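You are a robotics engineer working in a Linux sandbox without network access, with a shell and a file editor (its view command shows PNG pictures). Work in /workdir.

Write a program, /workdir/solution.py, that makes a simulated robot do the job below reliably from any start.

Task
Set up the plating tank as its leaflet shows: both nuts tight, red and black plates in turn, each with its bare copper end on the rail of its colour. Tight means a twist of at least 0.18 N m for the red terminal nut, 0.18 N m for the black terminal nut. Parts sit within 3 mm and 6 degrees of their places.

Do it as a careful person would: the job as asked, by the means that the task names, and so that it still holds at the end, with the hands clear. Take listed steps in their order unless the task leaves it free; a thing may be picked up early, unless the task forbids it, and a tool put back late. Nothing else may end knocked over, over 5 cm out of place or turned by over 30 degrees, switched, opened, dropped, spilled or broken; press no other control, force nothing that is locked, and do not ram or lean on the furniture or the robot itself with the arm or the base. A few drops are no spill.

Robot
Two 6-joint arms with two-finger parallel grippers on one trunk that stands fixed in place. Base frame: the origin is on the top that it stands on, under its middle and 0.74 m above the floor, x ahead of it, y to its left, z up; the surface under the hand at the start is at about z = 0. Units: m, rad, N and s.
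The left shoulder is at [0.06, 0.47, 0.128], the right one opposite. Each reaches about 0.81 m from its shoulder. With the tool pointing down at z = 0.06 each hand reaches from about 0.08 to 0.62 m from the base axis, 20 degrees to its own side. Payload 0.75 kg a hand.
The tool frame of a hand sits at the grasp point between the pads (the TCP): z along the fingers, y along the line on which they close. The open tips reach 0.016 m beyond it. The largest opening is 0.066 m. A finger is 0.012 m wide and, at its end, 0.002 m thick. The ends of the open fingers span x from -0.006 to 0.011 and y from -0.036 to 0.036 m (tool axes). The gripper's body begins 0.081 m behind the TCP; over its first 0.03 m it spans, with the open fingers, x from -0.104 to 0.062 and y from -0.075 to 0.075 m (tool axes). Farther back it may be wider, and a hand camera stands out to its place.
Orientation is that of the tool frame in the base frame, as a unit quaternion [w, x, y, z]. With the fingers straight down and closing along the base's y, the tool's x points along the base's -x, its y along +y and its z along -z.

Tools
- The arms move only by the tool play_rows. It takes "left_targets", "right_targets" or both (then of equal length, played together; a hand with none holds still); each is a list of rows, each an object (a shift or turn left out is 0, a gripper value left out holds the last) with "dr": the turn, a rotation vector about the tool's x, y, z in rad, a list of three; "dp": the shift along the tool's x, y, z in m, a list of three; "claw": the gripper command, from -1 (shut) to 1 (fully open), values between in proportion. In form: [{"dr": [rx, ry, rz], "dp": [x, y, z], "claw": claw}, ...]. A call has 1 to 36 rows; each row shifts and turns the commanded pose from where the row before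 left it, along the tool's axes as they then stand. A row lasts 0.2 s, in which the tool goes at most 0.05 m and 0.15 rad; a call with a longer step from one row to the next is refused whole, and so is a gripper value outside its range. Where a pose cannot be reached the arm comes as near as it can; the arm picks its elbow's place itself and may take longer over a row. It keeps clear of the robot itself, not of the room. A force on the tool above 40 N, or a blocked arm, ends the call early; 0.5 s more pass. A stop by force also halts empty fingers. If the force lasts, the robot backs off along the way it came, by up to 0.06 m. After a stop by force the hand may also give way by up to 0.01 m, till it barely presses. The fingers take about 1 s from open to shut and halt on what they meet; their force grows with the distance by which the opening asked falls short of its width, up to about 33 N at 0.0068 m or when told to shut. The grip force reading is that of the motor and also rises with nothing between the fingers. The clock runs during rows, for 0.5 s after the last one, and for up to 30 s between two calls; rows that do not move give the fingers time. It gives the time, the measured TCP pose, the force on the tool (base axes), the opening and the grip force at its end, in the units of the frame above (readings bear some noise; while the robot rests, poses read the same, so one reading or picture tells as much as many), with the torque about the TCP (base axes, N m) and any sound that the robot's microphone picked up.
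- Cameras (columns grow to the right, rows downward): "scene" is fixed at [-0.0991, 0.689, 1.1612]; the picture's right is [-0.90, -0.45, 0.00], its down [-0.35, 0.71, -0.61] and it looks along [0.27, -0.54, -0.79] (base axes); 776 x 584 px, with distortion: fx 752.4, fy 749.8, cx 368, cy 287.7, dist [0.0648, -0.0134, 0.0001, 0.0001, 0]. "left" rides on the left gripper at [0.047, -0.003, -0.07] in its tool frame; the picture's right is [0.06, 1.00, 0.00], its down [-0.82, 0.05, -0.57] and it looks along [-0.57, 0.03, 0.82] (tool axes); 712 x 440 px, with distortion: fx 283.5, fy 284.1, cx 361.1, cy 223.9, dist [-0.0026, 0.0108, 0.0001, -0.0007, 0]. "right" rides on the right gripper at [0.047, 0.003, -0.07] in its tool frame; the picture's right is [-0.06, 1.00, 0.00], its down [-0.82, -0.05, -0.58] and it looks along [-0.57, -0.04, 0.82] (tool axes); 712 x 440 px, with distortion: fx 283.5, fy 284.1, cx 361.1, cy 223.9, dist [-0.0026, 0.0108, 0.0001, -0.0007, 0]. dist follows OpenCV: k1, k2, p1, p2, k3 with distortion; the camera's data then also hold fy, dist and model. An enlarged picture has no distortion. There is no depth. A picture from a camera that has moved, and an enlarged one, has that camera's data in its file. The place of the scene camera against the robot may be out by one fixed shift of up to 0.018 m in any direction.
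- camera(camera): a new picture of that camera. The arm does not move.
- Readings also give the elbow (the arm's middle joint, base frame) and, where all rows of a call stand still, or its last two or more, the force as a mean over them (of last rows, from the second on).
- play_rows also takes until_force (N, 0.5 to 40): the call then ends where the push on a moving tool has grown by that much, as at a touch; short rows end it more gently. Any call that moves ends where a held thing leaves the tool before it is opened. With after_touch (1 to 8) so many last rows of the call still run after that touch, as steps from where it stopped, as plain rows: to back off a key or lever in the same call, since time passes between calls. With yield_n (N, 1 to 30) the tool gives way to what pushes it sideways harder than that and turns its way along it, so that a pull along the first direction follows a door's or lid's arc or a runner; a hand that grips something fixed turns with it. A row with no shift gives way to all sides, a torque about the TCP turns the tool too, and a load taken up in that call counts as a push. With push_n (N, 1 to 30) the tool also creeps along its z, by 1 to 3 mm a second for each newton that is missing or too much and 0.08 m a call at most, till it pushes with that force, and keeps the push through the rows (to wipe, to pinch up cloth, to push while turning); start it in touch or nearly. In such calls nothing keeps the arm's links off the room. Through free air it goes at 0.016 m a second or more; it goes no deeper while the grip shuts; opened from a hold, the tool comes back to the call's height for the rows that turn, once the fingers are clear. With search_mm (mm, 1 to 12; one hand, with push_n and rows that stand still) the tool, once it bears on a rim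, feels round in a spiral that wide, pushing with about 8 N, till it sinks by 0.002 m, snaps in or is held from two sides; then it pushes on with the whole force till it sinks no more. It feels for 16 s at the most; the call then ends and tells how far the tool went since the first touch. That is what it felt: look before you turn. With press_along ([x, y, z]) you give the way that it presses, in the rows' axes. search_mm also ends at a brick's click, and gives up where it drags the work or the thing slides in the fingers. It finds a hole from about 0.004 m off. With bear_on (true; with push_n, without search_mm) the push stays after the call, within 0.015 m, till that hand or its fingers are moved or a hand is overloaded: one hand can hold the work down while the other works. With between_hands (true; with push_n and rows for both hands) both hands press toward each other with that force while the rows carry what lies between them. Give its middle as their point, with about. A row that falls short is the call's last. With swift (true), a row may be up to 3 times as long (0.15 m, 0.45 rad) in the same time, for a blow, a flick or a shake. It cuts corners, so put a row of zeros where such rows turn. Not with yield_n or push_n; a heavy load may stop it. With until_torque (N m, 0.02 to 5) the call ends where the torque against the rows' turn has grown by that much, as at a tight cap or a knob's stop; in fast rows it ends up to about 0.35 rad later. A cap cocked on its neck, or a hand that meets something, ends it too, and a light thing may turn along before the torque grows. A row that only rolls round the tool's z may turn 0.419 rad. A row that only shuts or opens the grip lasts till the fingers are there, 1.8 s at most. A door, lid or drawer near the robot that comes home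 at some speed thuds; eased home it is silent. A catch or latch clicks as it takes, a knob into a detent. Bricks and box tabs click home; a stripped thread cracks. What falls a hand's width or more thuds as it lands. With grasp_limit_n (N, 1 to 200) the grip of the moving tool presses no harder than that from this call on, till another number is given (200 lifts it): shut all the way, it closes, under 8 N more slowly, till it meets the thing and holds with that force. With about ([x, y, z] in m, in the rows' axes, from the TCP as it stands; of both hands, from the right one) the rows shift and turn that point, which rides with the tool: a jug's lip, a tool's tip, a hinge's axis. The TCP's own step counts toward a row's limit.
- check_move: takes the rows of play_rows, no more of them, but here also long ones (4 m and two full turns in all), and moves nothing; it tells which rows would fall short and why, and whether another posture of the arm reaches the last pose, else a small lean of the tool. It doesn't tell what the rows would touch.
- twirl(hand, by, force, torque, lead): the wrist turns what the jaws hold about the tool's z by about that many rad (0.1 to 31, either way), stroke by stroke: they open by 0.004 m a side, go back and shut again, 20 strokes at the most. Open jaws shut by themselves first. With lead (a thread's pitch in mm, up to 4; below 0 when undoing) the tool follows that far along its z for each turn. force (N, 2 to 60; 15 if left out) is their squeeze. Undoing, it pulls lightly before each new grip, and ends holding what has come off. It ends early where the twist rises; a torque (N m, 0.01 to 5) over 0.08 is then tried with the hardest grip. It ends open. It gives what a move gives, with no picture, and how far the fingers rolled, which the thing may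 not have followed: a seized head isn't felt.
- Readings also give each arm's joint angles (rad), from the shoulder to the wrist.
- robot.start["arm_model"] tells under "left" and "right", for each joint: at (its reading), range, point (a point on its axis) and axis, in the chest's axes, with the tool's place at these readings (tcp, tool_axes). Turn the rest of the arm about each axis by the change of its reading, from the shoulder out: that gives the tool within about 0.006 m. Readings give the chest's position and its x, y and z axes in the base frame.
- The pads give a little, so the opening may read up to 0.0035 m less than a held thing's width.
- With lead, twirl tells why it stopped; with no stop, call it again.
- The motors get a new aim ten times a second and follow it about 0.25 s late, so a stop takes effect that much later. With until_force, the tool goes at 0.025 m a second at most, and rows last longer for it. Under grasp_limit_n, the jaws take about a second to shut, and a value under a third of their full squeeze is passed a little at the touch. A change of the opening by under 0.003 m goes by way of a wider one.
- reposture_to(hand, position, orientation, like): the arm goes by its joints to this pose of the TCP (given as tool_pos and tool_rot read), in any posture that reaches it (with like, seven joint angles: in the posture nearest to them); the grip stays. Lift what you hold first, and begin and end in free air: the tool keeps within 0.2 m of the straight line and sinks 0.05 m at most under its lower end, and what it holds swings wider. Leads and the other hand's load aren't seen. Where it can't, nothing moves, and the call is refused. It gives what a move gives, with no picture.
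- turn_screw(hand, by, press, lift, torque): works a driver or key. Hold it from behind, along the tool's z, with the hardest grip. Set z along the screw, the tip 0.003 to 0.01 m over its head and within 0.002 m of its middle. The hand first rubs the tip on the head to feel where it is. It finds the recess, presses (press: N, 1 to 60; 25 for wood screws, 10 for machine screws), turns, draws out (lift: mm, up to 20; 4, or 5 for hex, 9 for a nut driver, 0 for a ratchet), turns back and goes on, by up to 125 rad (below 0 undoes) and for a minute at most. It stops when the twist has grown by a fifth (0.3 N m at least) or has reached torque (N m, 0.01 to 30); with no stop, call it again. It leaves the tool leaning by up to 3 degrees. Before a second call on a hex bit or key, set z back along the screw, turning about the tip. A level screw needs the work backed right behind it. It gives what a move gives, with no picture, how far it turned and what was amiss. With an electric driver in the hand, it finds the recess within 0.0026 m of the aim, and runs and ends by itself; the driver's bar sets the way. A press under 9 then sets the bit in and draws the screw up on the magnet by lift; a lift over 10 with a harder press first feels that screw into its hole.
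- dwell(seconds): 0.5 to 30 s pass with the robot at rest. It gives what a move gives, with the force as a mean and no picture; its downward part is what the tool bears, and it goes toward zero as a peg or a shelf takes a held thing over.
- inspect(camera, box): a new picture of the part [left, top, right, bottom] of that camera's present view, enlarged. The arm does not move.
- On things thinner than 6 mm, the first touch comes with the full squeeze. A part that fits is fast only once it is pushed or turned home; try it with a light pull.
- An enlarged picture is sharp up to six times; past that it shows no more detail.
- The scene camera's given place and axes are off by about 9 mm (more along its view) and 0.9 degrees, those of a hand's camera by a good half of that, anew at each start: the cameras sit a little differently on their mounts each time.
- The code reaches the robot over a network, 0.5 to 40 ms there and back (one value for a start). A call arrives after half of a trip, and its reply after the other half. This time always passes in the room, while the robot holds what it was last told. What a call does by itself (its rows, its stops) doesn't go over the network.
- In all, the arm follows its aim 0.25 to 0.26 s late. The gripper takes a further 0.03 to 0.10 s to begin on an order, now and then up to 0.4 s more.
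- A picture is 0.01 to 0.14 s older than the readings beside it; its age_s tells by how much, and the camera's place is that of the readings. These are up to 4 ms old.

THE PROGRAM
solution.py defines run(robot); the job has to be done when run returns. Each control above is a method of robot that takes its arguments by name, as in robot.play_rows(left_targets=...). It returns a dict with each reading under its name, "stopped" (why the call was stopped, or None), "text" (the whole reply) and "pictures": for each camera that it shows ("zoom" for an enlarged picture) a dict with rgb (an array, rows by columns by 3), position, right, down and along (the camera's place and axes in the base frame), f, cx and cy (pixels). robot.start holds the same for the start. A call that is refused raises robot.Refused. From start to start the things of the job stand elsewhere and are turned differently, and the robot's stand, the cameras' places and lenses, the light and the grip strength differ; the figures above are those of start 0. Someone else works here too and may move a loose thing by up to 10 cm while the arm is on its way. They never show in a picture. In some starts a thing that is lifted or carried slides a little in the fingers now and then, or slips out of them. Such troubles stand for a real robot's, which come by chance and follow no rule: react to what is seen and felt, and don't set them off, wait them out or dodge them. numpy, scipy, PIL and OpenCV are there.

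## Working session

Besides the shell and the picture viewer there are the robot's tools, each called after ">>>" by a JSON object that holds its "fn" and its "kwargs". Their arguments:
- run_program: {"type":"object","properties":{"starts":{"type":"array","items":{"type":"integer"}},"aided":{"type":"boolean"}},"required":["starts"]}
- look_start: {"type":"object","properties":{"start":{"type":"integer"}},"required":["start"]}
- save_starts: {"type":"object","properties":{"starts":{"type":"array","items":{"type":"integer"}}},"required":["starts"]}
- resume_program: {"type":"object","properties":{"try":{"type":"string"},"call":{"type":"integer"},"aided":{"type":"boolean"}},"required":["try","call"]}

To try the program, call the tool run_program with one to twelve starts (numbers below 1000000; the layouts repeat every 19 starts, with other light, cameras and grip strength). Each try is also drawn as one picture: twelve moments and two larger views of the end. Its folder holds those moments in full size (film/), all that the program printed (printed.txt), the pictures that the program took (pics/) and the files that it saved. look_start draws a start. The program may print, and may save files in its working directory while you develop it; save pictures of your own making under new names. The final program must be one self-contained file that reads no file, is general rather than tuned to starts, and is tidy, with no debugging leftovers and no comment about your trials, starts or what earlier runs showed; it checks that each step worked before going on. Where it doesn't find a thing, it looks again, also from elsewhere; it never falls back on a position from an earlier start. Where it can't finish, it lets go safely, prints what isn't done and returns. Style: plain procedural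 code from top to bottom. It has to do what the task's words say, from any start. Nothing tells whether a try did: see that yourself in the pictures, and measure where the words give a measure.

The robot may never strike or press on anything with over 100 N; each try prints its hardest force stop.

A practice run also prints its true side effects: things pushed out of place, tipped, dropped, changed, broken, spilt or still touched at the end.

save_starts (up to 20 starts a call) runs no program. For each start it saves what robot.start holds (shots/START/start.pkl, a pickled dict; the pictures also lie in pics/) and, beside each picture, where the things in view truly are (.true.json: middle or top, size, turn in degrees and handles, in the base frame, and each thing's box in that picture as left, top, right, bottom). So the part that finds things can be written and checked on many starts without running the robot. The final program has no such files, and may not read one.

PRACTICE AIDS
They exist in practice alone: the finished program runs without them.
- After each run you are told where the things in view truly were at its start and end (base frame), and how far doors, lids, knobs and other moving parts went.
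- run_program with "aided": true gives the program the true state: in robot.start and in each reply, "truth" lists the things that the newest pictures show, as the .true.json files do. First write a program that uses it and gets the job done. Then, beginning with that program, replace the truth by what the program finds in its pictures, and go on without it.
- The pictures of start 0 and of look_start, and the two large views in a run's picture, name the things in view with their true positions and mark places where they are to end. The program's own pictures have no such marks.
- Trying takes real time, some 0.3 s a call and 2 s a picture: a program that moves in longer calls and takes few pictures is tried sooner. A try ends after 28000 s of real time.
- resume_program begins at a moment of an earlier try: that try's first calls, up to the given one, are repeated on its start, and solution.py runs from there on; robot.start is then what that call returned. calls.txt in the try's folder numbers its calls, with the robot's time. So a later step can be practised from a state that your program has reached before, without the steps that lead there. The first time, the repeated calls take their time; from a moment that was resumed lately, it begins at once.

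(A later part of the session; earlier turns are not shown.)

>>> {"fn": "run_program", "kwargs": {"starts": [216,226,227,228,229,230,231,232,233,234,235,236]}}

```text
start 216: the program ran to its end; ended at 1572 s after 1209 calls; force stops 0; side effects: none; picture: runs/044_start216/film.png
truly, at the start (base frame, m): plating tank middle [0.3, -0.104, 0.054], turned -88.0 degrees; air sparger middle [0.319, 0.167, 0.069], turned 0.0 degrees; red bus rail middle [0.44, 0.316, 0.012], turned 10.0 degrees; black bus rail middle [0.447, 0.108, 0.015], turned 97.0 degrees; anode plate middle [0.326, -0.283, 0.062], turned -89.0 degrees; cathode plate middle [0.328, -0.411, 0.062], turned -89.0 degrees; anode plate middle [0.327, -0.315, 0.062], turned -89.0 degrees; cathode plate middle [0.329, -0.443, 0.062], turned -89.0 degrees; anode plate middle [0.327, -0.347, 0.062], turned -89.0 degrees; cathode plate middle [0.329, -0.475, 0.062], turned -89.0 degrees; anode plate middle [0.328, -0.379, 0.062], turned -89.0 degrees; immersion heater middle [0.395, 0.095, 0.053], turned -90.0 degrees; stem thermometer middle [0.34, 0.095, 0.053], turned -90.0 degrees; reference probe middle [0.29, 0.095, 0.053], turned -90.0 degrees; red terminal nut middle [0.514, 0.254, 0.009], turned -169.0 degrees; black terminal nut middle [0.446, -0.117, 0.009], turned 48.0 degrees
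truly, at the end (base frame, m): plating tank middle [0.298, -0.104, 0.054], turned -89.0 degrees; air sparger middle [0.297, -0.103, 0.077], turned -89.0 degrees; red bus rail middle [0.348, -0.104, 0.103], turned 91.0 degrees; black bus rail middle [0.248, -0.105, 0.103], turned 91.0 degrees; anode plate middle [0.297, -0.032, 0.081], turned -89.0 degrees; cathode plate middle [0.297, -0.056, 0.081], turned 91.0 degrees; anode plate middle [0.299, -0.176, 0.081], turned -89.0 degrees; cathode plate middle [0.299, -0.104, 0.081], turned 91.0 degrees; anode plate middle [0.298, -0.128, 0.081], turned -89.0 degrees; cathode plate middle [0.3, -0.152, 0.081], turned 91.0 degrees; anode plate middle [0.297, -0.08, 0.081], turned -89.0 degrees; immersion heater middle [0.296, 0.002, 0.081], turned 1.0 degrees; stem thermometer middle [0.281, -0.211, 0.081], turned 15.0 degrees; reference probe middle [0.317, -0.21, 0.081], turned -132.0 degrees; red terminal nut middle [0.349, -0.207, 0.109], turned -4.0 degrees; black terminal nut middle [0.249, -0.209, 0.109], turned -149.0 degrees
Trouble: the black plate 3 has slid in the fingers.
The tank is set up.

start 226: the program ran to its end; ended at 1614 s after 1223 calls; force stops 0; side effects: none; picture: runs/044_start226/film.png
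truly, at the start (base frame, m): plating tank middle [0.326, -0.109, 0.054], turned 178.0 degrees; air sparger middle [0.319, 0.167, 0.069], turned 0.0 degrees; red bus rail middle [0.33, 0.377, 0.007], turned -1.0 degrees; black bus rail middle [0.354, 0.323, 0.007], turned -174.0 degrees; anode plate middle [0.343, -0.29, 0.062], turned -88.0 degrees; cathode plate middle [0.347, -0.418, 0.062], turned -88.0 degrees; anode plate middle [0.344, -0.322, 0.062], turned -88.0 degrees; cathode plate middle [0.348, -0.45, 0.062], turned -88.0 degrees; anode plate middle [0.345, -0.354, 0.062], turned -88.0 degrees; cathode plate middle [0.35, -0.482, 0.062], turned -88.0 degrees; anode plate middle [0.346, -0.386, 0.062], turned -88.0 degrees; immersion heater middle [0.395, 0.095, 0.053], turned -90.0 degrees; stem thermometer middle [0.34, 0.095, 0.053], turned -90.0 degrees; reference probe middle [0.29, 0.095, 0.053], turned -90.0 degrees; red terminal nut middle [0.221, 0.083, 0.017], turned 101.0 degrees; black terminal nut middle [0.491, 0.183, 0.017], turned 77.0 degrees
truly, at the end (base frame, m): plating tank middle [0.326, -0.11, 0.054], turned 178.0 degrees; air sparger middle [0.327, -0.11, 0.077], turned 178.0 degrees; red bus rail middle [0.325, -0.16, 0.103], turned 178.0 degrees; black bus rail middle [0.328, -0.061, 0.103], turned -2.0 degrees; anode plate middle [0.398, -0.112, 0.081], turned 178.0 degrees; cathode plate middle [0.374, -0.111, 0.081], turned -2.0 degrees; anode plate middle [0.351, -0.111, 0.081], turned 178.0 degrees; cathode plate middle [0.326, -0.111, 0.081], turned -2.0 degrees; anode plate middle [0.254, -0.108, 0.081], turned 178.0 degrees; cathode plate middle [0.278, -0.109, 0.081], turned -2.0 degrees; anode plate middle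 [0.302, -0.11, 0.081], turned 178.0 degrees; immersion heater middle [0.433, -0.113, 0.081], turned -155.0 degrees; stem thermometer middle [0.22, -0.089, 0.081], turned -35.0 degrees; reference probe middle [0.219, -0.124, 0.081], turned -67.0 degrees; red terminal nut middle [0.22, -0.157, 0.109], turned -41.0 degrees; black terminal nut middle [0.223, -0.057, 0.109], turned -74.0 degrees
The tank is set up.

start 227: the program ran to its end; ended at 1735 s after 1295 calls; force stops 0; side effects: none; picture: runs/044_start227/film.png
truly, at the start (base frame, m): plating tank middle [0.294, -0.12, 0.054], turned 178.0 degrees; air sparger middle [0.314, 0.173, 0.069], turned -1.0 degrees; red bus rail middle [0.351, 0.289, 0.023], turned -1.0 degrees; black bus rail middle [0.284, -0.021, 0.007], turned 2.0 degrees; anode plate middle [0.259, -0.313, 0.062], turned -55.0 degrees; cathode plate middle [0.332, -0.418, 0.062], turned -55.0 degrees; anode plate middle [0.277, -0.339, 0.062], turned -55.0 degrees; cathode plate middle [0.35, -0.444, 0.062], turned -55.0 degrees; anode plate middle [0.296, -0.365, 0.062], turned -55.0 degrees; cathode plate middle [0.369, -0.47, 0.062], turned -55.0 degrees; anode plate middle [0.314, -0.391, 0.062], turned -55.0 degrees; immersion heater middle [0.389, 0.101, 0.053], turned -91.0 degrees; stem thermometer middle [0.334, 0.101, 0.053], turned -91.0 degrees; reference probe middle [0.284, 0.102, 0.053], turned -91.0 degrees; red terminal nut middle [0.514, 0.158, 0.009], turned -173.0 degrees; black terminal nut middle [0.453, 0.145, 0.017], turned -167.0 degrees
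truly, at the end (base frame, m): plating tank middle [0.294, -0.118, 0.054], turned 177.0 degrees; air sparger middle [0.294, -0.119, 0.077], turned 177.0 degrees; red bus rail middle [0.292, -0.167, 0.103], turned 177.0 degrees; black bus rail middle [0.297, -0.068, 0.103], turned 177.0 degrees; anode plate middle [0.223, -0.114, 0.081], turned 177.0 degrees; cathode plate middle [0.342, -0.12, 0.081], turned -3.0 degrees; anode plate middle [0.271, -0.116, 0.081], turned 177.0 degrees; cathode plate middle [0.295, -0.118, 0.081], turned -3.0 degrees; anode plate middle [0.319, -0.119, 0.081], turned 177.0 degrees; cathode plate middle [0.247, -0.115, 0.081], turned -3.0 degrees; anode plate middle [0.367, -0.12, 0.081], turned 177.0 degrees; immersion heater middle [0.401, -0.123, 0.081], turned -170.0 degrees; stem thermometer middle [0.188, -0.095, 0.081], turned -47.0 degrees; reference probe middle [0.187, -0.13, 0.081], turned 122.0 degrees; red terminal nut middle [0.187, -0.163, 0.109], turned -102.0 degrees; black terminal nut middle [0.192, -0.063, 0.109], turned 70.0 degrees
Trouble: the red nut has not caught the thread.
Trouble: the red nut has not caught the thread.
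Trouble: the red plate 2 has slid in the fingers.
The tank is set up.

start 228: the program ran to its end; ended at 1614 s after 1241 calls; force stops 0; side effects: none; picture: runs/044_start228/film.png
truly, at the start (base frame, m): plating tank middle [0.268, -0.053, 0.054], turned -153.0 degrees; air sparger middle [0.319, 0.217, 0.069], turned 0.0 degrees; red bus rail middle [0.369, 0.367, 0.016], turned -159.0 degrees; black bus rail middle [0.355, 0.287, 0.023], turned 0.0 degrees; anode plate middle [0.365, -0.237, 0.062], turned -114.0 degrees; cathode plate middle [0.312, -0.354, 0.062], turned -114.0 degrees; anode plate middle [0.352, -0.266, 0.062], turned -114.0 degrees; cathode plate middle [0.299, -0.383, 0.062], turned -114.0 degrees; anode plate middle [0.338, -0.295, 0.062], turned -114.0 degrees; cathode plate middle [0.286, -0.412, 0.062], turned -114.0 degrees; anode plate middle [0.325, -0.325, 0.062], turned -114.0 degrees; immersion heater middle [0.395, 0.145, 0.053], turned -90.0 degrees; stem thermometer middle [0.34, 0.145, 0.053], turned -90.0 degrees; reference probe middle [0.29, 0.145, 0.053], turned -90.0 degrees; red terminal nut middle [0.468, 0.112, 0.009], turned 66.0 degrees; black terminal nut middle [0.53, 0.209, 0.009], turned -104.0 degrees
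truly, at the end (base frame, m): plating tank middle [0.267, -0.055, 0.054], turned -153.0 degrees; air sparger middle [0.267, -0.055, 0.077], turned -153.0 degrees; red bus rail middle [0.29, -0.1, 0.103], turned 27.0 degrees; black bus rail middle [0.246, -0.01, 0.103], turned -153.0 degrees; anode plate middle [0.332, -0.023, 0.081], turned -154.0 degrees; cathode plate middle [0.225, -0.076, 0.081], turned 27.0 degrees; anode plate middle [0.247, -0.065, 0.081], turned -154.0 degrees; cathode plate middle [0.267, -0.055, 0.081], turned 27.0 degrees; anode plate middle [0.289, -0.045, 0.081], turned -154.0 degrees; cathode plate middle [0.31, -0.034, 0.081], turned 27.0 degrees; anode plate middle [0.203, -0.086, 0.081], turned -154.0 degrees; immersion heater middle [0.363, -0.007, 0.081], turned 76.0 degrees; stem thermometer middle [0.164, -0.086, 0.081], turned -139.0 degrees; reference probe middle [0.179, -0.119, 0.081], turned 75.0 degrees; red terminal nut middle [0.197, -0.146, 0.109], turned 29.0 degrees; black terminal nut middle [0.152, -0.056, 0.109], turned -150.0 degrees
Trouble: the sparger is 2.3 mm and 0 degrees off its place.
The tank is set up.

start 229: the program ran to its end; ended at 1589 s after 1232 calls; force stops 0; side effects: none; picture: runs/044_start229/film.png
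truly, at the start (base frame, m): plating tank middle [0.339, -0.001, 0.054], turned 115.0 degrees; air sparger middle [0.269, 0.267, 0.069], turned 0.0 degrees; red bus rail middle [0.377, 0.441, 0.007], turned -164.0 degrees; black bus rail middle [0.305, 0.337, 0.023], turned 0.0 degrees; anode plate middle [0.275, -0.188, 0.062], turned -96.0 degrees; cathode plate middle [0.262, -0.316, 0.062], turned -96.0 degrees; anode plate middle [0.272, -0.22, 0.062], turned -96.0 degrees; cathode plate middle [0.259, -0.348, 0.062], turned -96.0 degrees; anode plate middle [0.268, -0.252, 0.062], turned -96.0 degrees; cathode plate middle [0.256, -0.38, 0.062], turned -96.0 degrees; anode plate middle [0.265, -0.284, 0.062], turned -96.0 degrees; immersion heater middle [0.345, 0.195, 0.053], turned -90.0 degrees; stem thermometer middle [0.29, 0.195, 0.053], turned -90.0 degrees; reference probe middle [0.24, 0.195, 0.053], turned -90.0 degrees; red terminal nut middle [0.223, 0.396, 0.017], turned 147.0 degrees; black terminal nut middle [0.484, 0.358, 0.009], turned 95.0 degrees
truly, at the end (base frame, m): plating tank middle [0.339, 0.0, 0.054], turned 115.0 degrees; air sparger middle [0.34, -0.001, 0.077], turned 115.0 degrees; red bus rail middle [0.295, -0.021, 0.103], turned -65.0 degrees; black bus rail middle [0.385, 0.02, 0.103], turned 115.0 degrees; anode plate middle [0.37, -0.066, 0.081], turned 115.0 degrees; cathode plate middle [0.32, 0.044, 0.081], turned -65.0 degrees; anode plate middle [0.311, 0.065, 0.081], turned 115.0 degrees; cathode plate middle [0.34, 0.0, 0.081], turned -65.0 degrees; anode plate middle [0.33, 0.022, 0.081], turned 114.0 degrees; cathode plate middle [0.359, -0.044, 0.081], turned -65.0 degrees; anode plate middle [0.351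, -0.022, 0.081], turned 115.0 degrees; immersion heater middle [0.384, -0.098, 0.081], turned 0.0 degrees; stem thermometer middle [0.311, 0.104, 0.081], turned -121.0 degrees; reference probe middle [0.278, 0.089, 0.081], turned -145.0 degrees; red terminal nut middle [0.251, 0.074, 0.109], turned -70.0 degrees; black terminal nut middle [0.341, 0.115, 0.109], turned 137.0 degrees
The tank is set up.

start 230: the program ran to its end; ended at 2027 s after 1400 calls; force stops 0; side effects: none; picture: runs/044_start230/film.png
truly, at the start (base frame, m): plating tank middle [0.363, 0.009, 0.054], turned -14.0 degrees; air sparger middle [0.314, 0.302, 0.069], turned -1.0 degrees; red bus rail middle [0.305, 0.499, 0.007], turned 8.0 degrees; black bus rail middle [0.35, 0.372, 0.023], turned -1.0 degrees; anode plate middle [0.309, -0.141, 0.062], turned -94.0 degrees; cathode plate middle [0.299, -0.268, 0.062], turned -94.0 degrees; anode plate middle [0.306, -0.172, 0.062], turned -94.0 degrees; cathode plate middle [0.296, -0.3, 0.062], turned -94.0 degrees; anode plate middle [0.304, -0.204, 0.062], turned -94.0 degrees; cathode plate middle [0.294, -0.332, 0.062], turned -94.0 degrees; anode plate middle [0.301, -0.236, 0.062], turned -94.0 degrees; immersion heater middle [0.389, 0.229, 0.053], turned -91.0 degrees; stem thermometer middle [0.334, 0.23, 0.053], turned -91.0 degrees; reference probe middle [0.284, 0.23, 0.053], turned -91.0 degrees; red terminal nut middle [0.471, 0.333, 0.017], turned 71.0 degrees; black terminal nut middle [0.54, 0.335, 0.009], turned 145.0 degrees
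truly, at the end (base frame, m): plating tank middle [0.36, 0.006, 0.054], turned -16.0 degrees; air sparger middle [0.358, 0.008, 0.077], turned -15.0 degrees; red bus rail middle [0.373, 0.054, 0.103], turned 165.0 degrees; black bus rail middle [0.347, -0.042, 0.103], turned 164.0 degrees; anode plate middle [0.337, 0.014, 0.081], turned -15.0 degrees; cathode plate middle [0.406, -0.006, 0.081], turned 164.0 degrees; anode plate middle [0.429, -0.013, 0.081], turned -15.0 degrees; cathode plate middle [0.36, 0.007, 0.081], turned 164.0 degrees; anode plate middle [0.383, 0.001, 0.081], turned -15.0 degrees; cathode plate middle [0.314, 0.02, 0.081], turned 164.0 degrees; anode plate middle [0.291, 0.026, 0.081], turned -15.0 degrees; immersion heater middle [0.257, 0.035, 0.081], turned -75.0 degrees; stem thermometer middle [0.458, -0.04, 0.081], turned 73.0 degrees; reference probe middle [0.468, -0.005, 0.081], turned -18.0 degrees; red terminal nut middle [0.473, 0.027, 0.109], turned 104.0 degrees; black terminal nut middle [0.447, -0.069, 0.109], turned 21.0 degrees
The tank is set up.

start 231: the program ran to its end; ended at 2493 s after 1332 calls; force stops 1, the hardest at 51 N; side effects: none; picture: runs/044_start231/film.png
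truly, at the start (base frame, m): plating tank middle [0.238, -0.023, 0.054], turned -16.0 degrees; air sparger middle [0.219, 0.267, 0.069], turned 0.0 degrees; red bus rail middle [0.255, 0.383, 0.023], turned 0.0 degrees; black bus rail middle [0.304, 0.416, 0.007], turned -3.0 degrees; anode plate middle [0.208, -0.188, 0.062], turned -107.0 degrees; cathode plate middle [0.172, -0.311, 0.062], turned -107.0 degrees; anode plate middle [0.199, -0.219, 0.062], turned -107.0 degrees; cathode plate middle [0.162, -0.342, 0.062], turned -107.0 degrees; anode plate middle [0.19, -0.25, 0.062], turned -107.0 degrees; cathode plate middle [0.153, -0.372, 0.062], turned -107.0 degrees; anode plate middle [0.181, -0.28, 0.062], turned -107.0 degrees; immersion heater middle [0.295, 0.195, 0.053], turned -90.0 degrees; stem thermometer middle [0.24, 0.195, 0.053], turned -90.0 degrees; reference probe middle [0.19, 0.195, 0.053], turned -90.0 degrees; red terminal nut middle [0.339, 0.109, 0.009], turned -162.0 degrees; black terminal nut middle [0.127, 0.109, 0.009], turned -74.0 degrees
truly, at the end (base frame, m): plating tank middle [0.236, -0.024, 0.054], turned -17.0 degrees; air sparger middle [0.234, -0.024, 0.077], turned -17.0 degrees; red bus rail middle [0.251, 0.024, 0.103], turned -17.0 degrees; black bus rail middle [0.222, -0.072, 0.103], turned 164.0 degrees; anode plate middle [0.305, -0.044, 0.081], turned -17.0 degrees; cathode plate middle [0.172, -0.311, 0.062], turned -107.0 degrees; anode plate middle [0.167, -0.004, 0.081], turned -17.0 degrees; cathode plate middle [0.162, -0.342, 0.062], turned -107.0 degrees; anode plate middle [0.213, -0.017, 0.081], turned -16.0 degrees; cathode plate middle [0.156, -0.374, 0.062], turned -107.0 degrees;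 anode plate middle [0.259, -0.032, 0.081], turned -16.0 degrees; immersion heater middle [0.295, 0.195, 0.053], turned -90.0 degrees; stem thermometer middle [0.24, 0.195, 0.053], turned -90.0 degrees; reference probe middle [0.19, 0.195, 0.053], turned -90.0 degrees; red terminal nut middle [0.35, -0.006, 0.109], turned -27.0 degrees; black terminal nut middle [0.321, -0.101, 0.109], turned 67.0 degrees
Trouble: the red nut has not caught the thread.
The black plate 1 is not to be seen.
Trouble: no arm can bring the black plate 1 to its place.
Trouble: the right arm was stopped (stopped in row 8 (right hand): the force on the tool passed its limit at 51 N (the readings are from after the stop); the commanded pose is now the measured one).
Trouble: the black plate 1 is not where it was.
The black plate 1 is not to be seen.
Trouble: the black plate 1 is not where it was.
The black plate 1 is not to be seen.
Not done: black plate 1, black plate 2, black plate 3, heater, probe, thermometer.

start 232: the program ran to its end; ended at 1592 s after 1197 calls; force stops 0; side effects: none; picture: runs/044_start232/film.png
truly, at the start (base frame, m): plating tank middle [0.328, 0.19, 0.054], turned 17.0 degrees; air sparger middle [0.31, 0.411, 0.069], turned 2.0 degrees; red bus rail middle [0.459, 0.508, 0.017], turned 176.0 degrees; black bus rail middle [0.287, 0.597, 0.007], turned -176.0 degrees; anode plate middle [0.27, -0.043, 0.062], turned -94.0 degrees; cathode plate middle [0.261, -0.17, 0.062], turned -94.0 degrees; anode plate middle [0.268, -0.075, 0.062], turned -94.0 degrees; cathode plate middle [0.259, -0.202, 0.062], turned -94.0 degrees; anode plate middle [0.266, -0.107, 0.062], turned -94.0 degrees; cathode plate middle [0.256, -0.234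, 0.062], turned -94.0 degrees; anode plate middle [0.263, -0.139, 0.062], turned -94.0 degrees; immersion heater middle [0.389, 0.342, 0.053], turned -88.0 degrees; stem thermometer middle [0.334, 0.34, 0.053], turned -88.0 degrees; reference probe middle [0.284, 0.338, 0.053], turned -88.0 degrees; red terminal nut middle [0.227, 0.488, 0.017], turned -166.0 degrees; black terminal nut middle [0.542, 0.452, 0.009], turned 57.0 degrees
truly, at the end (base frame, m): plating tank middle [0.327, 0.192, 0.054], turned 18.0 degrees; air sparger middle [0.326, 0.193, 0.077], turned 18.0 degrees; red bus rail middle [0.312, 0.239, 0.103], turned -162.0 degrees; black bus rail middle [0.343, 0.145, 0.103], turned -162.0 degrees; anode plate middle [0.305, 0.184, 0.081], turned 18.0 degrees; cathode plate middle [0.372, 0.208, 0.081], turned -162.0 degrees; anode plate middle [0.35, 0.199, 0.081], turned 18.0 degrees; cathode plate middle [0.328, 0.192, 0.081], turned -162.0 degrees; anode plate middle [0.396, 0.214, 0.081], turned 18.0 degrees; cathode plate middle [0.282, 0.177, 0.081], turned -162.0 degrees; anode plate middle [0.259, 0.169, 0.081], turned 18.0 degrees; immersion heater middle [0.226, 0.159, 0.081], turned 142.0 degrees; stem thermometer middle [0.434, 0.208, 0.081], turned 68.0 degrees; reference probe middle [0.423, 0.242, 0.081], turned -116.0 degrees; red terminal nut middle [0.411, 0.272, 0.109], turned -60.0 degrees; black terminal nut middle [0.442, 0.177, 0.109], turned 110.0 degrees
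The tank is set up.

start 233: the program ran to its end; ended at 1584 s after 1190 calls; force stops 0; side effects: none; picture: runs/044_start233/film.png
truly, at the start (base frame, m): plating tank middle [0.19, 0.135, 0.054], turned 168.0 degrees; air sparger middle [0.315, 0.421, 0.069], turned 6.0 degrees; red bus rail middle [0.274, 0.581, 0.012], turned -142.0 degrees; black bus rail middle [0.343, 0.494, 0.023], turned 6.0 degrees; anode plate middle [0.337, -0.017, 0.062], turned -101.0 degrees; cathode plate middle [0.311, -0.142, 0.062], turned -101.0 degrees; anode plate middle [0.33, -0.048, 0.062], turned -101.0 degrees; cathode plate middle [0.305, -0.174, 0.062], turned -101.0 degrees; anode plate middle [0.324, -0.08, 0.062], turned -101.0 degrees; cathode plate middle [0.299, -0.205, 0.062], turned -101.0 degrees; anode plate middle [0.318, -0.111, 0.062], turned -101.0 degrees; immersion heater middle [0.398, 0.357, 0.053], turned -84.0 degrees; stem thermometer middle [0.343, 0.351, 0.053], turned -84.0 degrees; reference probe middle [0.293, 0.346, 0.053], turned -84.0 degrees; red terminal nut middle [0.407, 0.104, 0.009], turned 164.0 degrees; black terminal nut middle [0.409, 0.192, 0.009], turned 142.0 degrees
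truly, at the end (base frame, m): plating tank middle [0.189, 0.138, 0.054], turned 167.0 degrees; air sparger middle [0.19, 0.138, 0.077], turned 167.0 degrees; red bus rail middle [0.178, 0.089, 0.103], turned 167.0 degrees; black bus rail middle [0.201, 0.186, 0.103], turned -13.0 degrees; anode plate middle [0.119, 0.153, 0.081], turned 167.0 degrees; cathode plate middle [0.237, 0.126, 0.081], turned -13.0 degrees; anode plate middle [0.213, 0.131, 0.081], turned 167.0 degrees; cathode plate middle [0.143, 0.148, 0.081], turned -13.0 degrees; anode plate middle [0.26, 0.122, 0.081], turned 167.0 degrees; cathode plate middle [0.189, 0.139, 0.081], turned -13.0 degrees; anode plate middle [0.166, 0.143, 0.081], turned 166.0 degrees; immersion heater middle [0.293, 0.114, 0.081], turned -142.0 degrees; stem thermometer middle [0.089, 0.179, 0.081], turned -173.0 degrees; reference probe middle [0.081, 0.144, 0.081], turned 22.0 degrees; red terminal nut middle [0.077, 0.112, 0.109], turned -101.0 degrees; black terminal nut middle [0.099, 0.21, 0.109], turned 30.0 degrees
The tank is set up.

start 234: the program ran to its end; ended at 1706 s after 1297 calls; force stops 0; side effects: none; picture: runs/044_start234/film.png
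truly, at the start (base frame, m): plating tank middle [0.263, -0.034, 0.054], turned -179.0 degrees; air sparger middle [0.318, 0.284, 0.069], turned 1.0 degrees; red bus rail middle [0.366, 0.477, 0.007], turned 163.0 degrees; black bus rail middle [0.353, 0.355, 0.023], turned 1.0 degrees; anode plate middle [0.272, -0.19, 0.062], turned -76.0 degrees; cathode plate middle [0.303, -0.314, 0.062], turned -76.0 degrees; anode plate middle [0.28, -0.221, 0.062], turned -76.0 degrees; cathode plate middle [0.311, -0.345, 0.062], turned -76.0 degrees; anode plate middle [0.288, -0.252, 0.062], turned -76.0 degrees; cathode plate middle [0.319, -0.376, 0.062], turned -76.0 degrees; anode plate middle [0.295, -0.283, 0.062], turned -76.0 degrees; immersion heater middle [0.396, 0.214, 0.053], turned -89.0 degrees; stem thermometer middle [0.341, 0.213, 0.053], turned -89.0 degrees; reference probe middle [0.291, 0.212, 0.053], turned -89.0 degrees; red terminal nut middle [0.464, 0.208, 0.017], turned 0.0 degrees; black terminal nut middle [0.512, 0.382, 0.013], turned -89.0 degrees
truly, at the end (base frame, m): plating tank middle [0.264, -0.031, 0.054], turned 180.0 degrees; air sparger middle [0.265, -0.032, 0.077], turned 179.0 degrees; red bus rail middle [0.264, -0.081, 0.103], turned 180.0 degrees; black bus rail middle [0.265, 0.018, 0.103], turned -1.0 degrees; anode plate middle [0.241, -0.032, 0.081], turned 179.0 degrees; cathode plate middle [0.217, -0.032, 0.081], turned -1.0 degrees; anode plate middle [0.336, -0.032, 0.081], turned 179.0 degrees; cathode plate middle [0.264, -0.031, 0.081], turned -1.0 degrees; anode plate middle [0.289, -0.032, 0.081], turned 180.0 degrees; cathode plate middle [0.312, -0.033, 0.081], turned -1.0 degrees; anode plate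 middle [0.193, -0.032, 0.081], turned 179.0 degrees; immersion heater middle [0.372, -0.033, 0.081], turned 16.0 degrees; stem thermometer middle [0.158, -0.013, 0.081], turned -1.0 degrees; reference probe middle [0.158, -0.049, 0.081], turned -18.0 degrees; red terminal nut middle [0.16, -0.081, 0.109], turned 122.0 degrees; black terminal nut middle [0.161, 0.019, 0.109], turned -45.0 degrees
Trouble: the black nut has not caught the thread.
Trouble: the black nut has not caught the thread.
The tank is set up.

start 235: the program ran to its end; ended at 1599 s after 1174 calls; force stops 0; side effects: none; picture: runs/044_start235/film.png
truly, at the start (base frame, m): plating tank middle [0.3, -0.104, 0.054], turned -88.0 degrees; air sparger middle [0.319, 0.167, 0.069], turned 0.0 degrees; red bus rail middle [0.44, 0.316, 0.012], turned 10.0 degrees; black bus rail middle [0.447, 0.108, 0.015], turned 97.0 degrees; anode plate middle [0.326, -0.283, 0.062], turned -89.0 degrees; cathode plate middle [0.328, -0.411, 0.062], turned -89.0 degrees; anode plate middle [0.327, -0.315, 0.062], turned -89.0 degrees; cathode plate middle [0.329, -0.443, 0.062], turned -89.0 degrees; anode plate middle [0.327, -0.347, 0.062], turned -89.0 degrees; cathode plate middle [0.329, -0.475, 0.062], turned -89.0 degrees; anode plate middle [0.328, -0.379, 0.062], turned -89.0 degrees; immersion heater middle [0.395, 0.095, 0.053], turned -90.0 degrees; stem thermometer middle [0.34, 0.095, 0.053], turned -90.0 degrees; reference probe middle [0.29, 0.095, 0.053], turned -90.0 degrees; red terminal nut middle [0.514, 0.254, 0.009], turned -169.0 degrees; black terminal nut middle [0.446, -0.117, 0.009], turned 48.0 degrees
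truly, at the end (base frame, m): plating tank middle [0.299, -0.105, 0.054], turned -89.0 degrees; air sparger middle [0.298, -0.104, 0.077], turned -89.0 degrees; red bus rail middle [0.348, -0.104, 0.103], turned 91.0 degrees; black bus rail middle [0.249, -0.106, 0.103], turned 91.0 degrees; anode plate middle [0.296, -0.033, 0.081], turned -89.0 degrees; cathode plate middle [0.299, -0.057, 0.081], turned 92.0 degrees; anode plate middle [0.3, -0.177, 0.081], turned -88.0 degrees; cathode plate middle [0.301, -0.153, 0.081], turned 91.0 degrees; anode plate middle [0.299, -0.129, 0.081], turned -89.0 degrees; cathode plate middle [0.298, -0.106, 0.081], turned 91.0 degrees; anode plate middle [0.298, -0.081, 0.081], turned -89.0 degrees; immersion heater middle [0.296, 0.001, 0.081], turned -75.0 degrees; stem thermometer middle [0.283, -0.212, 0.081], turned 34.0 degrees; reference probe middle [0.32, -0.211, 0.081], turned -133.0 degrees; red terminal nut middle [0.351, -0.208, 0.109], turned -143.0 degrees; black terminal nut middle [0.251, -0.21, 0.109], turned -162.0 degrees
Trouble: the red nut has slid in the fingers.
Trouble: the heater has slid in the fingers.
The tank is set up.

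start 236: the program ran to its end; ended at 2376 s after 1583 calls; force stops 0; side effects: none; picture: runs/044_start236/film.png
truly, at the start (base frame, m): plating tank middle [0.225, 0.013, 0.054], turned -9.0 degrees; air sparger middle [0.271, 0.266, 0.069], turned -2.0 degrees; red bus rail middle [0.344, 0.451, 0.007], turned -6.0 degrees; black bus rail middle [0.233, 0.341, 0.021], turned 5.0 degrees; anode plate middle [0.244, -0.187, 0.062], turned -78.0 degrees; cathode plate middle [0.271, -0.312, 0.062], turned -78.0 degrees; anode plate middle [0.251, -0.218, 0.062], turned -78.0 degrees; cathode plate middle [0.277, -0.343, 0.062], turned -78.0 degrees; anode plate middle [0.258, -0.25, 0.062], turned -78.0 degrees; cathode plate middle [0.284, -0.375, 0.062], turned -78.0 degrees; anode plate middle [0.264, -0.281, 0.062], turned -78.0 degrees; immersion heater middle [0.343, 0.191, 0.053], turned -92.0 degrees; stem thermometer middle [0.289, 0.193, 0.053], turned -92.0 degrees; reference probe middle [0.239, 0.195, 0.053], turned -92.0 degrees; red terminal nut middle [0.433, 0.348, 0.017], turned -134.0 degrees; plating tank leaflet middle [0.517, -0.091, 0.133], turned -91.0 degrees
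truly, at the end (base frame, m): plating tank middle [0.227, 0.017, 0.054], turned -7.0 degrees; air sparger middle [0.227, 0.017, 0.077], turned -7.0 degrees; red bus rail middle [0.234, 0.067, 0.103], turned 173.0 degrees; black bus rail middle [0.22, -0.033, 0.103], turned 173.0 degrees; anode plate middle [0.298, 0.008, 0.081], turned -7.0 degrees; cathode plate middle [0.274, 0.01, 0.081], turned 172.0 degrees; anode plate middle [0.251, 0.014, 0.081], turned -7.0 degrees; cathode plate middle [0.18, 0.023, 0.081], turned 173.0 degrees; anode plate middle [0.156, 0.026, 0.081], turned -8.0 degrees; cathode plate middle [0.227, 0.016, 0.081], turned 172.0 degrees; anode plate middle [0.203, 0.02, 0.081], turned -7.0 degrees; immersion heater middle [0.115, 0.036, 0.141], turned 45.0 degrees; stem thermometer middle [0.289, 0.193, 0.053], turned -92.0 degrees; reference probe middle [0.239, 0.195, 0.053], turned -92.0 degrees; red terminal nut middle [0.336, 0.053, 0.109], turned 37.0 degrees; black terminal nut middle [0.323, -0.046, 0.109], turned 98.0 degrees
Trouble: the heater does not go in.
Trouble: the heater does not go in.
Trouble: the heater has slid in the fingers.
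Trouble: the heater has slid in the fingers.
Trouble: the heater has slid in the fingers.
Trouble: the heater is 8.2 mm and 3 degrees off its place.
The heater is not to be seen.
The heater is not to be seen.
The heater is not to be seen.
Not done: heater, probe, thermometer.
```

```bash
cd /workdir; grep -n "^found\|TROUBLE\|^plan\|STOP" runs/044_start231/debug.txt | cut -c1-130 | grep -v "nut\|rail\|sparger\|heater\|probe\|thermo\|leaflet"; echo; awk '/===== heater/{f=1} f' runs/044_start236/debug.txt | grep -v "^follow\|^lower\|^settle\|^cand\|^track" | cut -c1-125 | head -60
```

```text
31:found tank 0.73 0.81 1.58
63:found red plate 1 0.57 0.79 0.24
1795:found red plate 2 0.56 0.82 0.23
1818:found red plate 3 0.54 0.71 0.23
1841:found red plate 4 0.52 0.78 0.22
1905:plan red plate 4 right 0 180 0.62 direct
2015:plan red plate 2 right 0 180 0.0 direct
2129:plan red plate 3 right 0 180 0.24 direct
2248:plan red plate 1 right 0 270 0.51 direct
2568:found black plate 1 0.27 0.45 0.17
2613:TROUBLE no arm can bring the black plate 1 to its place
2707:found black plate 1 0.44 0.61 0.21
2750:plan black plate 1 right 56 90 69.78 [ 207.4 -185.    82.5]
2755:STOP play_rows 1179 t: 1981.8
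2764:TROUBLE the right arm was stopped (stopped in row 8 (right hand): the force on the tool passed its limit at 51 N (the reading
2865:found black plate 1 0.38 0.54 0.18
2909:plan black plate 1 right -56 270 66.68 [ 207.4 -185.    82.5]
2916:TROUBLE the black plate 1 is not where it was
3149:found black plate 1 0.37 0.53 0.18
3192:plan black plate 1 right -48 270 17.68 direct
3199:TROUBLE the black plate 1 is not where it was

===== heater call 1152 t 1604.1 cpu 116.82
plan heater left 0 0 0.51 direct
view 154 left call 1157 [345.3 188.7 178.3]
sight heater 0 1.0 0.07 0.09 0.35 [ 0.6 -0.5  0.3 -2.  -3.6 -8.1] [ 2.  2.  1.  9.  8. 68.]
view 155 left call 1159 [346.8 190.1 149.4]
sight heater 0 1.0 0.08 0.09 0.15 [-0.  -0.2  0.2 -2.  -0.4  4.3] [ 1.  1.  1.  7.  6. 66.]
view 156 left call 1161 [345.1 189.7 119.6]
sight heater 0 1.0 0.08 0.09 0.39 [ 0.3 -0.2  0.  -0.4 -0.4 -0.6] [ 1.  1.  1.  6.  6. 64.]
gripped heater 18.7 19.8 [-1.2 -0.3  0.1  0.5 -1.8  0. ] 26.7
view 157 left call 1173 [344.1 190.5 235.8]
sight heater 0 0.78 0.04 0.08 0.2 [  0.8  -0.3  -0.1  -3.  -11.8   0. ] [ 3.  1.  2. 11. 37. 11.]
sight heater 1 0.78 0.04 0.08 0.05 [  0.8  -0.3  -0.1  -3.4 -12.3  -0. ] [ 7.  3.  3. 30. 78. 30.]
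sight heater 2 0.78 0.04 0.08 0.01 [  0.8  -0.3  -0.1  -3.4 -12.5  -0.1] [ 18.   5.   5.  64. 213.  64.]
slid [ 1.1  0.1 -0.1 -2.9 13.4 -0. ]
view 158 left call 1176 [129.   28.6 236.7]
sight heater 0 0.71 0.04 0.06 0.11 [ 0.2  0.   0.2 -0.5 -0.1 -0. ] [ 1.  1.  1.  5. 13. 11.]
sight heater 1 0.87 0.05 0.06 2.45 [  5.5   0.8  -1.6  12.2 -86.    0.1] [ 6.  2.  2. 28. 71. 30.]
sight heater 2 0.85 0.05 0.07 0.91 [   5.8   -1.4   -3.2  -16.5 -105.7   -0.9] [ 17.   5.   5.  63. 211.  64.]
slid [ -0.8   0.2   3.5 -19.4 115.4   0.9]
sight tank 0 0.77 1.53 1.71 0.34 [ 0.4 -0.1  0.3 -0.8  1.2  1.4] [2. 2. 1. 5. 4. 6.]
view 159 left call 1181 [124.7  29.1 192.2]
sight heater 0 0.88 0.05 0.05 0.14 [-0.6  0.  -0.2 -0.4  0.9 -3.1] [ 2.  1.  1.  9. 24. 63.]
slid [ -1.3   0.1   3.8 -19.6 114.5   3.9]
sight tank 0 0.85 1.5 1.67 3.81 [-0.6  0.4  0.7  0.7 -4.6 -1.4] [1. 1. 1. 4. 3. 4.]
line_up heater 66.0 1.36
view 160 left call 1188 [124.   29.1 192.1]
sight heater 0 0.88 0.05 0.05 0.01 [-0.1  0.  -0.  -0.   1.1 -2.5] [ 1.  1.  1.  8. 22. 63.]
slid [ -1.3   0.1   3.8 -19.5 113.4   6.4]
sight tank 0 0.82 1.46 1.62 2.25 [-0.2 -0.3  0.4  0.6 -3.8 -0.9] [1. 1. 1. 3. 3. 4.]
line_up heater 66.0 0.88
left heater 55.36 [-0.2  1.4 55.5 15.7  2.7  2. ]
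view 161 left call 1197 [124.   29.6 193.3]
sight heater 0 0.92 0.05 0.05 0.02 [ 0.1 -0.   0.1 -0.3 -1.6  0.3] [ 2.  1.  1.  8. 23. 62.]
slid [ -1.4   0.1   3.7 -19.9 114.9   6.1]
sight tank 0 0.81 1.45 1.61 1.1 [-0.   0.3  0.2  0.1 -2.6  0.3] [1. 1. 1. 3. 3. 4.]
line_up heater 66.0 0.47
left heater 55.38 [-0.6  1.8 55.5 19.   4.3 -3.6]
view 162 left call 1207 [123.1  29.  191.6]
sight heater 0 0.93 0.05 0.05 0.03 [ 0.  -0.1  0.1 -0.7 -0.9 -0.3] [ 2.  1.  1.  7. 24. 62.]
slid [ -1.4   0.1   3.7 -20.6 115.7   6.4]
sight tank 0 0.82 1.45 1.6 0.41 [-0.2  0.  -0.   0.4 -1.5  0.9] [1. 1. 1. 3. 3. 4.]
line_up heater 66.0 0.58
left heater 55.44 [ 0.   1.9 55.6 11.8  2.1  2.1]
view 163 left call 1217 [125.1  30.4 191.7]
sight heater 0 0.97 0.05 0.05 0.05 [ 0.  -0.1  0.1 -0.5 -0.5 -2. ] [ 2.  1.  1.  7. 25. 62.]
slid [ -1.4   0.1   3.6 -21.1 116.1   8.4]
sight tank 0 0.82 1.45 1.62 0.46 [-0.2 -0.2 -0.   0.5 -1.5 -0.1] [1. 1. 1. 3. 3. 4.]
line_up heater 66.0 0.37
left heater 55.62 [-1.7  1.5 55.7 15.3  6.1 -4.2]
view 164 left call 1231 [123.2  30.9 191.8]
sight heater 0 0.93 0.05 0.05 0.04 [ 0.  -0.1  0.1 -0.1 -0.  -2.2] [ 2.  1.  1.  7. 25. 62.]
slid [ -1.3   0.1   3.6 -21.2 116.2  10.6]
sight tank 0 0.82 1.45 1.6 0.66 [-0.1  0.3  0.2 -0.1 -1.6 -0.3] [1. 1. 1. 3. 3. 4.]
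line_up heater 66.0 0.87
left heater 55.22 [ 1.   0.5 55.3  8.5  5.   2. ]
TROUBLE the heater does not go in
===== heater call 1239 t 1701.8 cpu 119.64
plan heater left 0 0 0.51 direct
view 165 left call 1241 [124.6  29.9 241. ]
sight heater 0 0.87 0.05 0.07 0.23 [ 0.5  0.2 -0.3  2.3 -8.5  0.2] [ 2.  1.  1.  7. 26. 61.]
```

```bash
cd /workdir; export OMP_NUM_THREADS=1 OPENBLAS_NUM_THREADS=1; python sv.py runs/044_start236 157 158 159 runs/044_start231 7 8 10; sed -n '/^def colour_map/,/^def expect/p' src/d_vision.py | head -5; grep -n "^def " src/d_vision.py
```

```text
def colour_map(view, colour):
    """The likeness of a colour all over a picture; -1 on the fingers and on the border."""
    if colour not in view.maps:
        smooth = cv2.GaussianBlur(view.image, (0, 0), 0.7)
        found = likeness(smooth, colour)
7:def take_view(arm, crop=WIDE_BOX):
14:def camera_pose(view):
18:def pixels(view, points):
22:def likeness(rgb, colour):
32:def colour_map(view, colour):
50:def first_hits(shape, placed, rays):
68:def scenery(view, but=None):
76:def outline(view, shape, placed, others):
108:def find_edges(view, uv, normal, inner, outer, reach):
131:def find_dots(view, uv, reach):
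145:def fit_shape(view, shape, start, expected, covariance, others, reaches=(9, 5, 3, 3)):
184:def mark_scores(view, marks, rotations, positions):
204:def known_things():
209:def world_pose(thing):
215:def set_pose(thing, matrix, covariance, hand=None, seated=False):
223:def loosen(thing, covariance):
227:def expect(view, thing):
253:def absorb(fit, jacobian, covariance):
```

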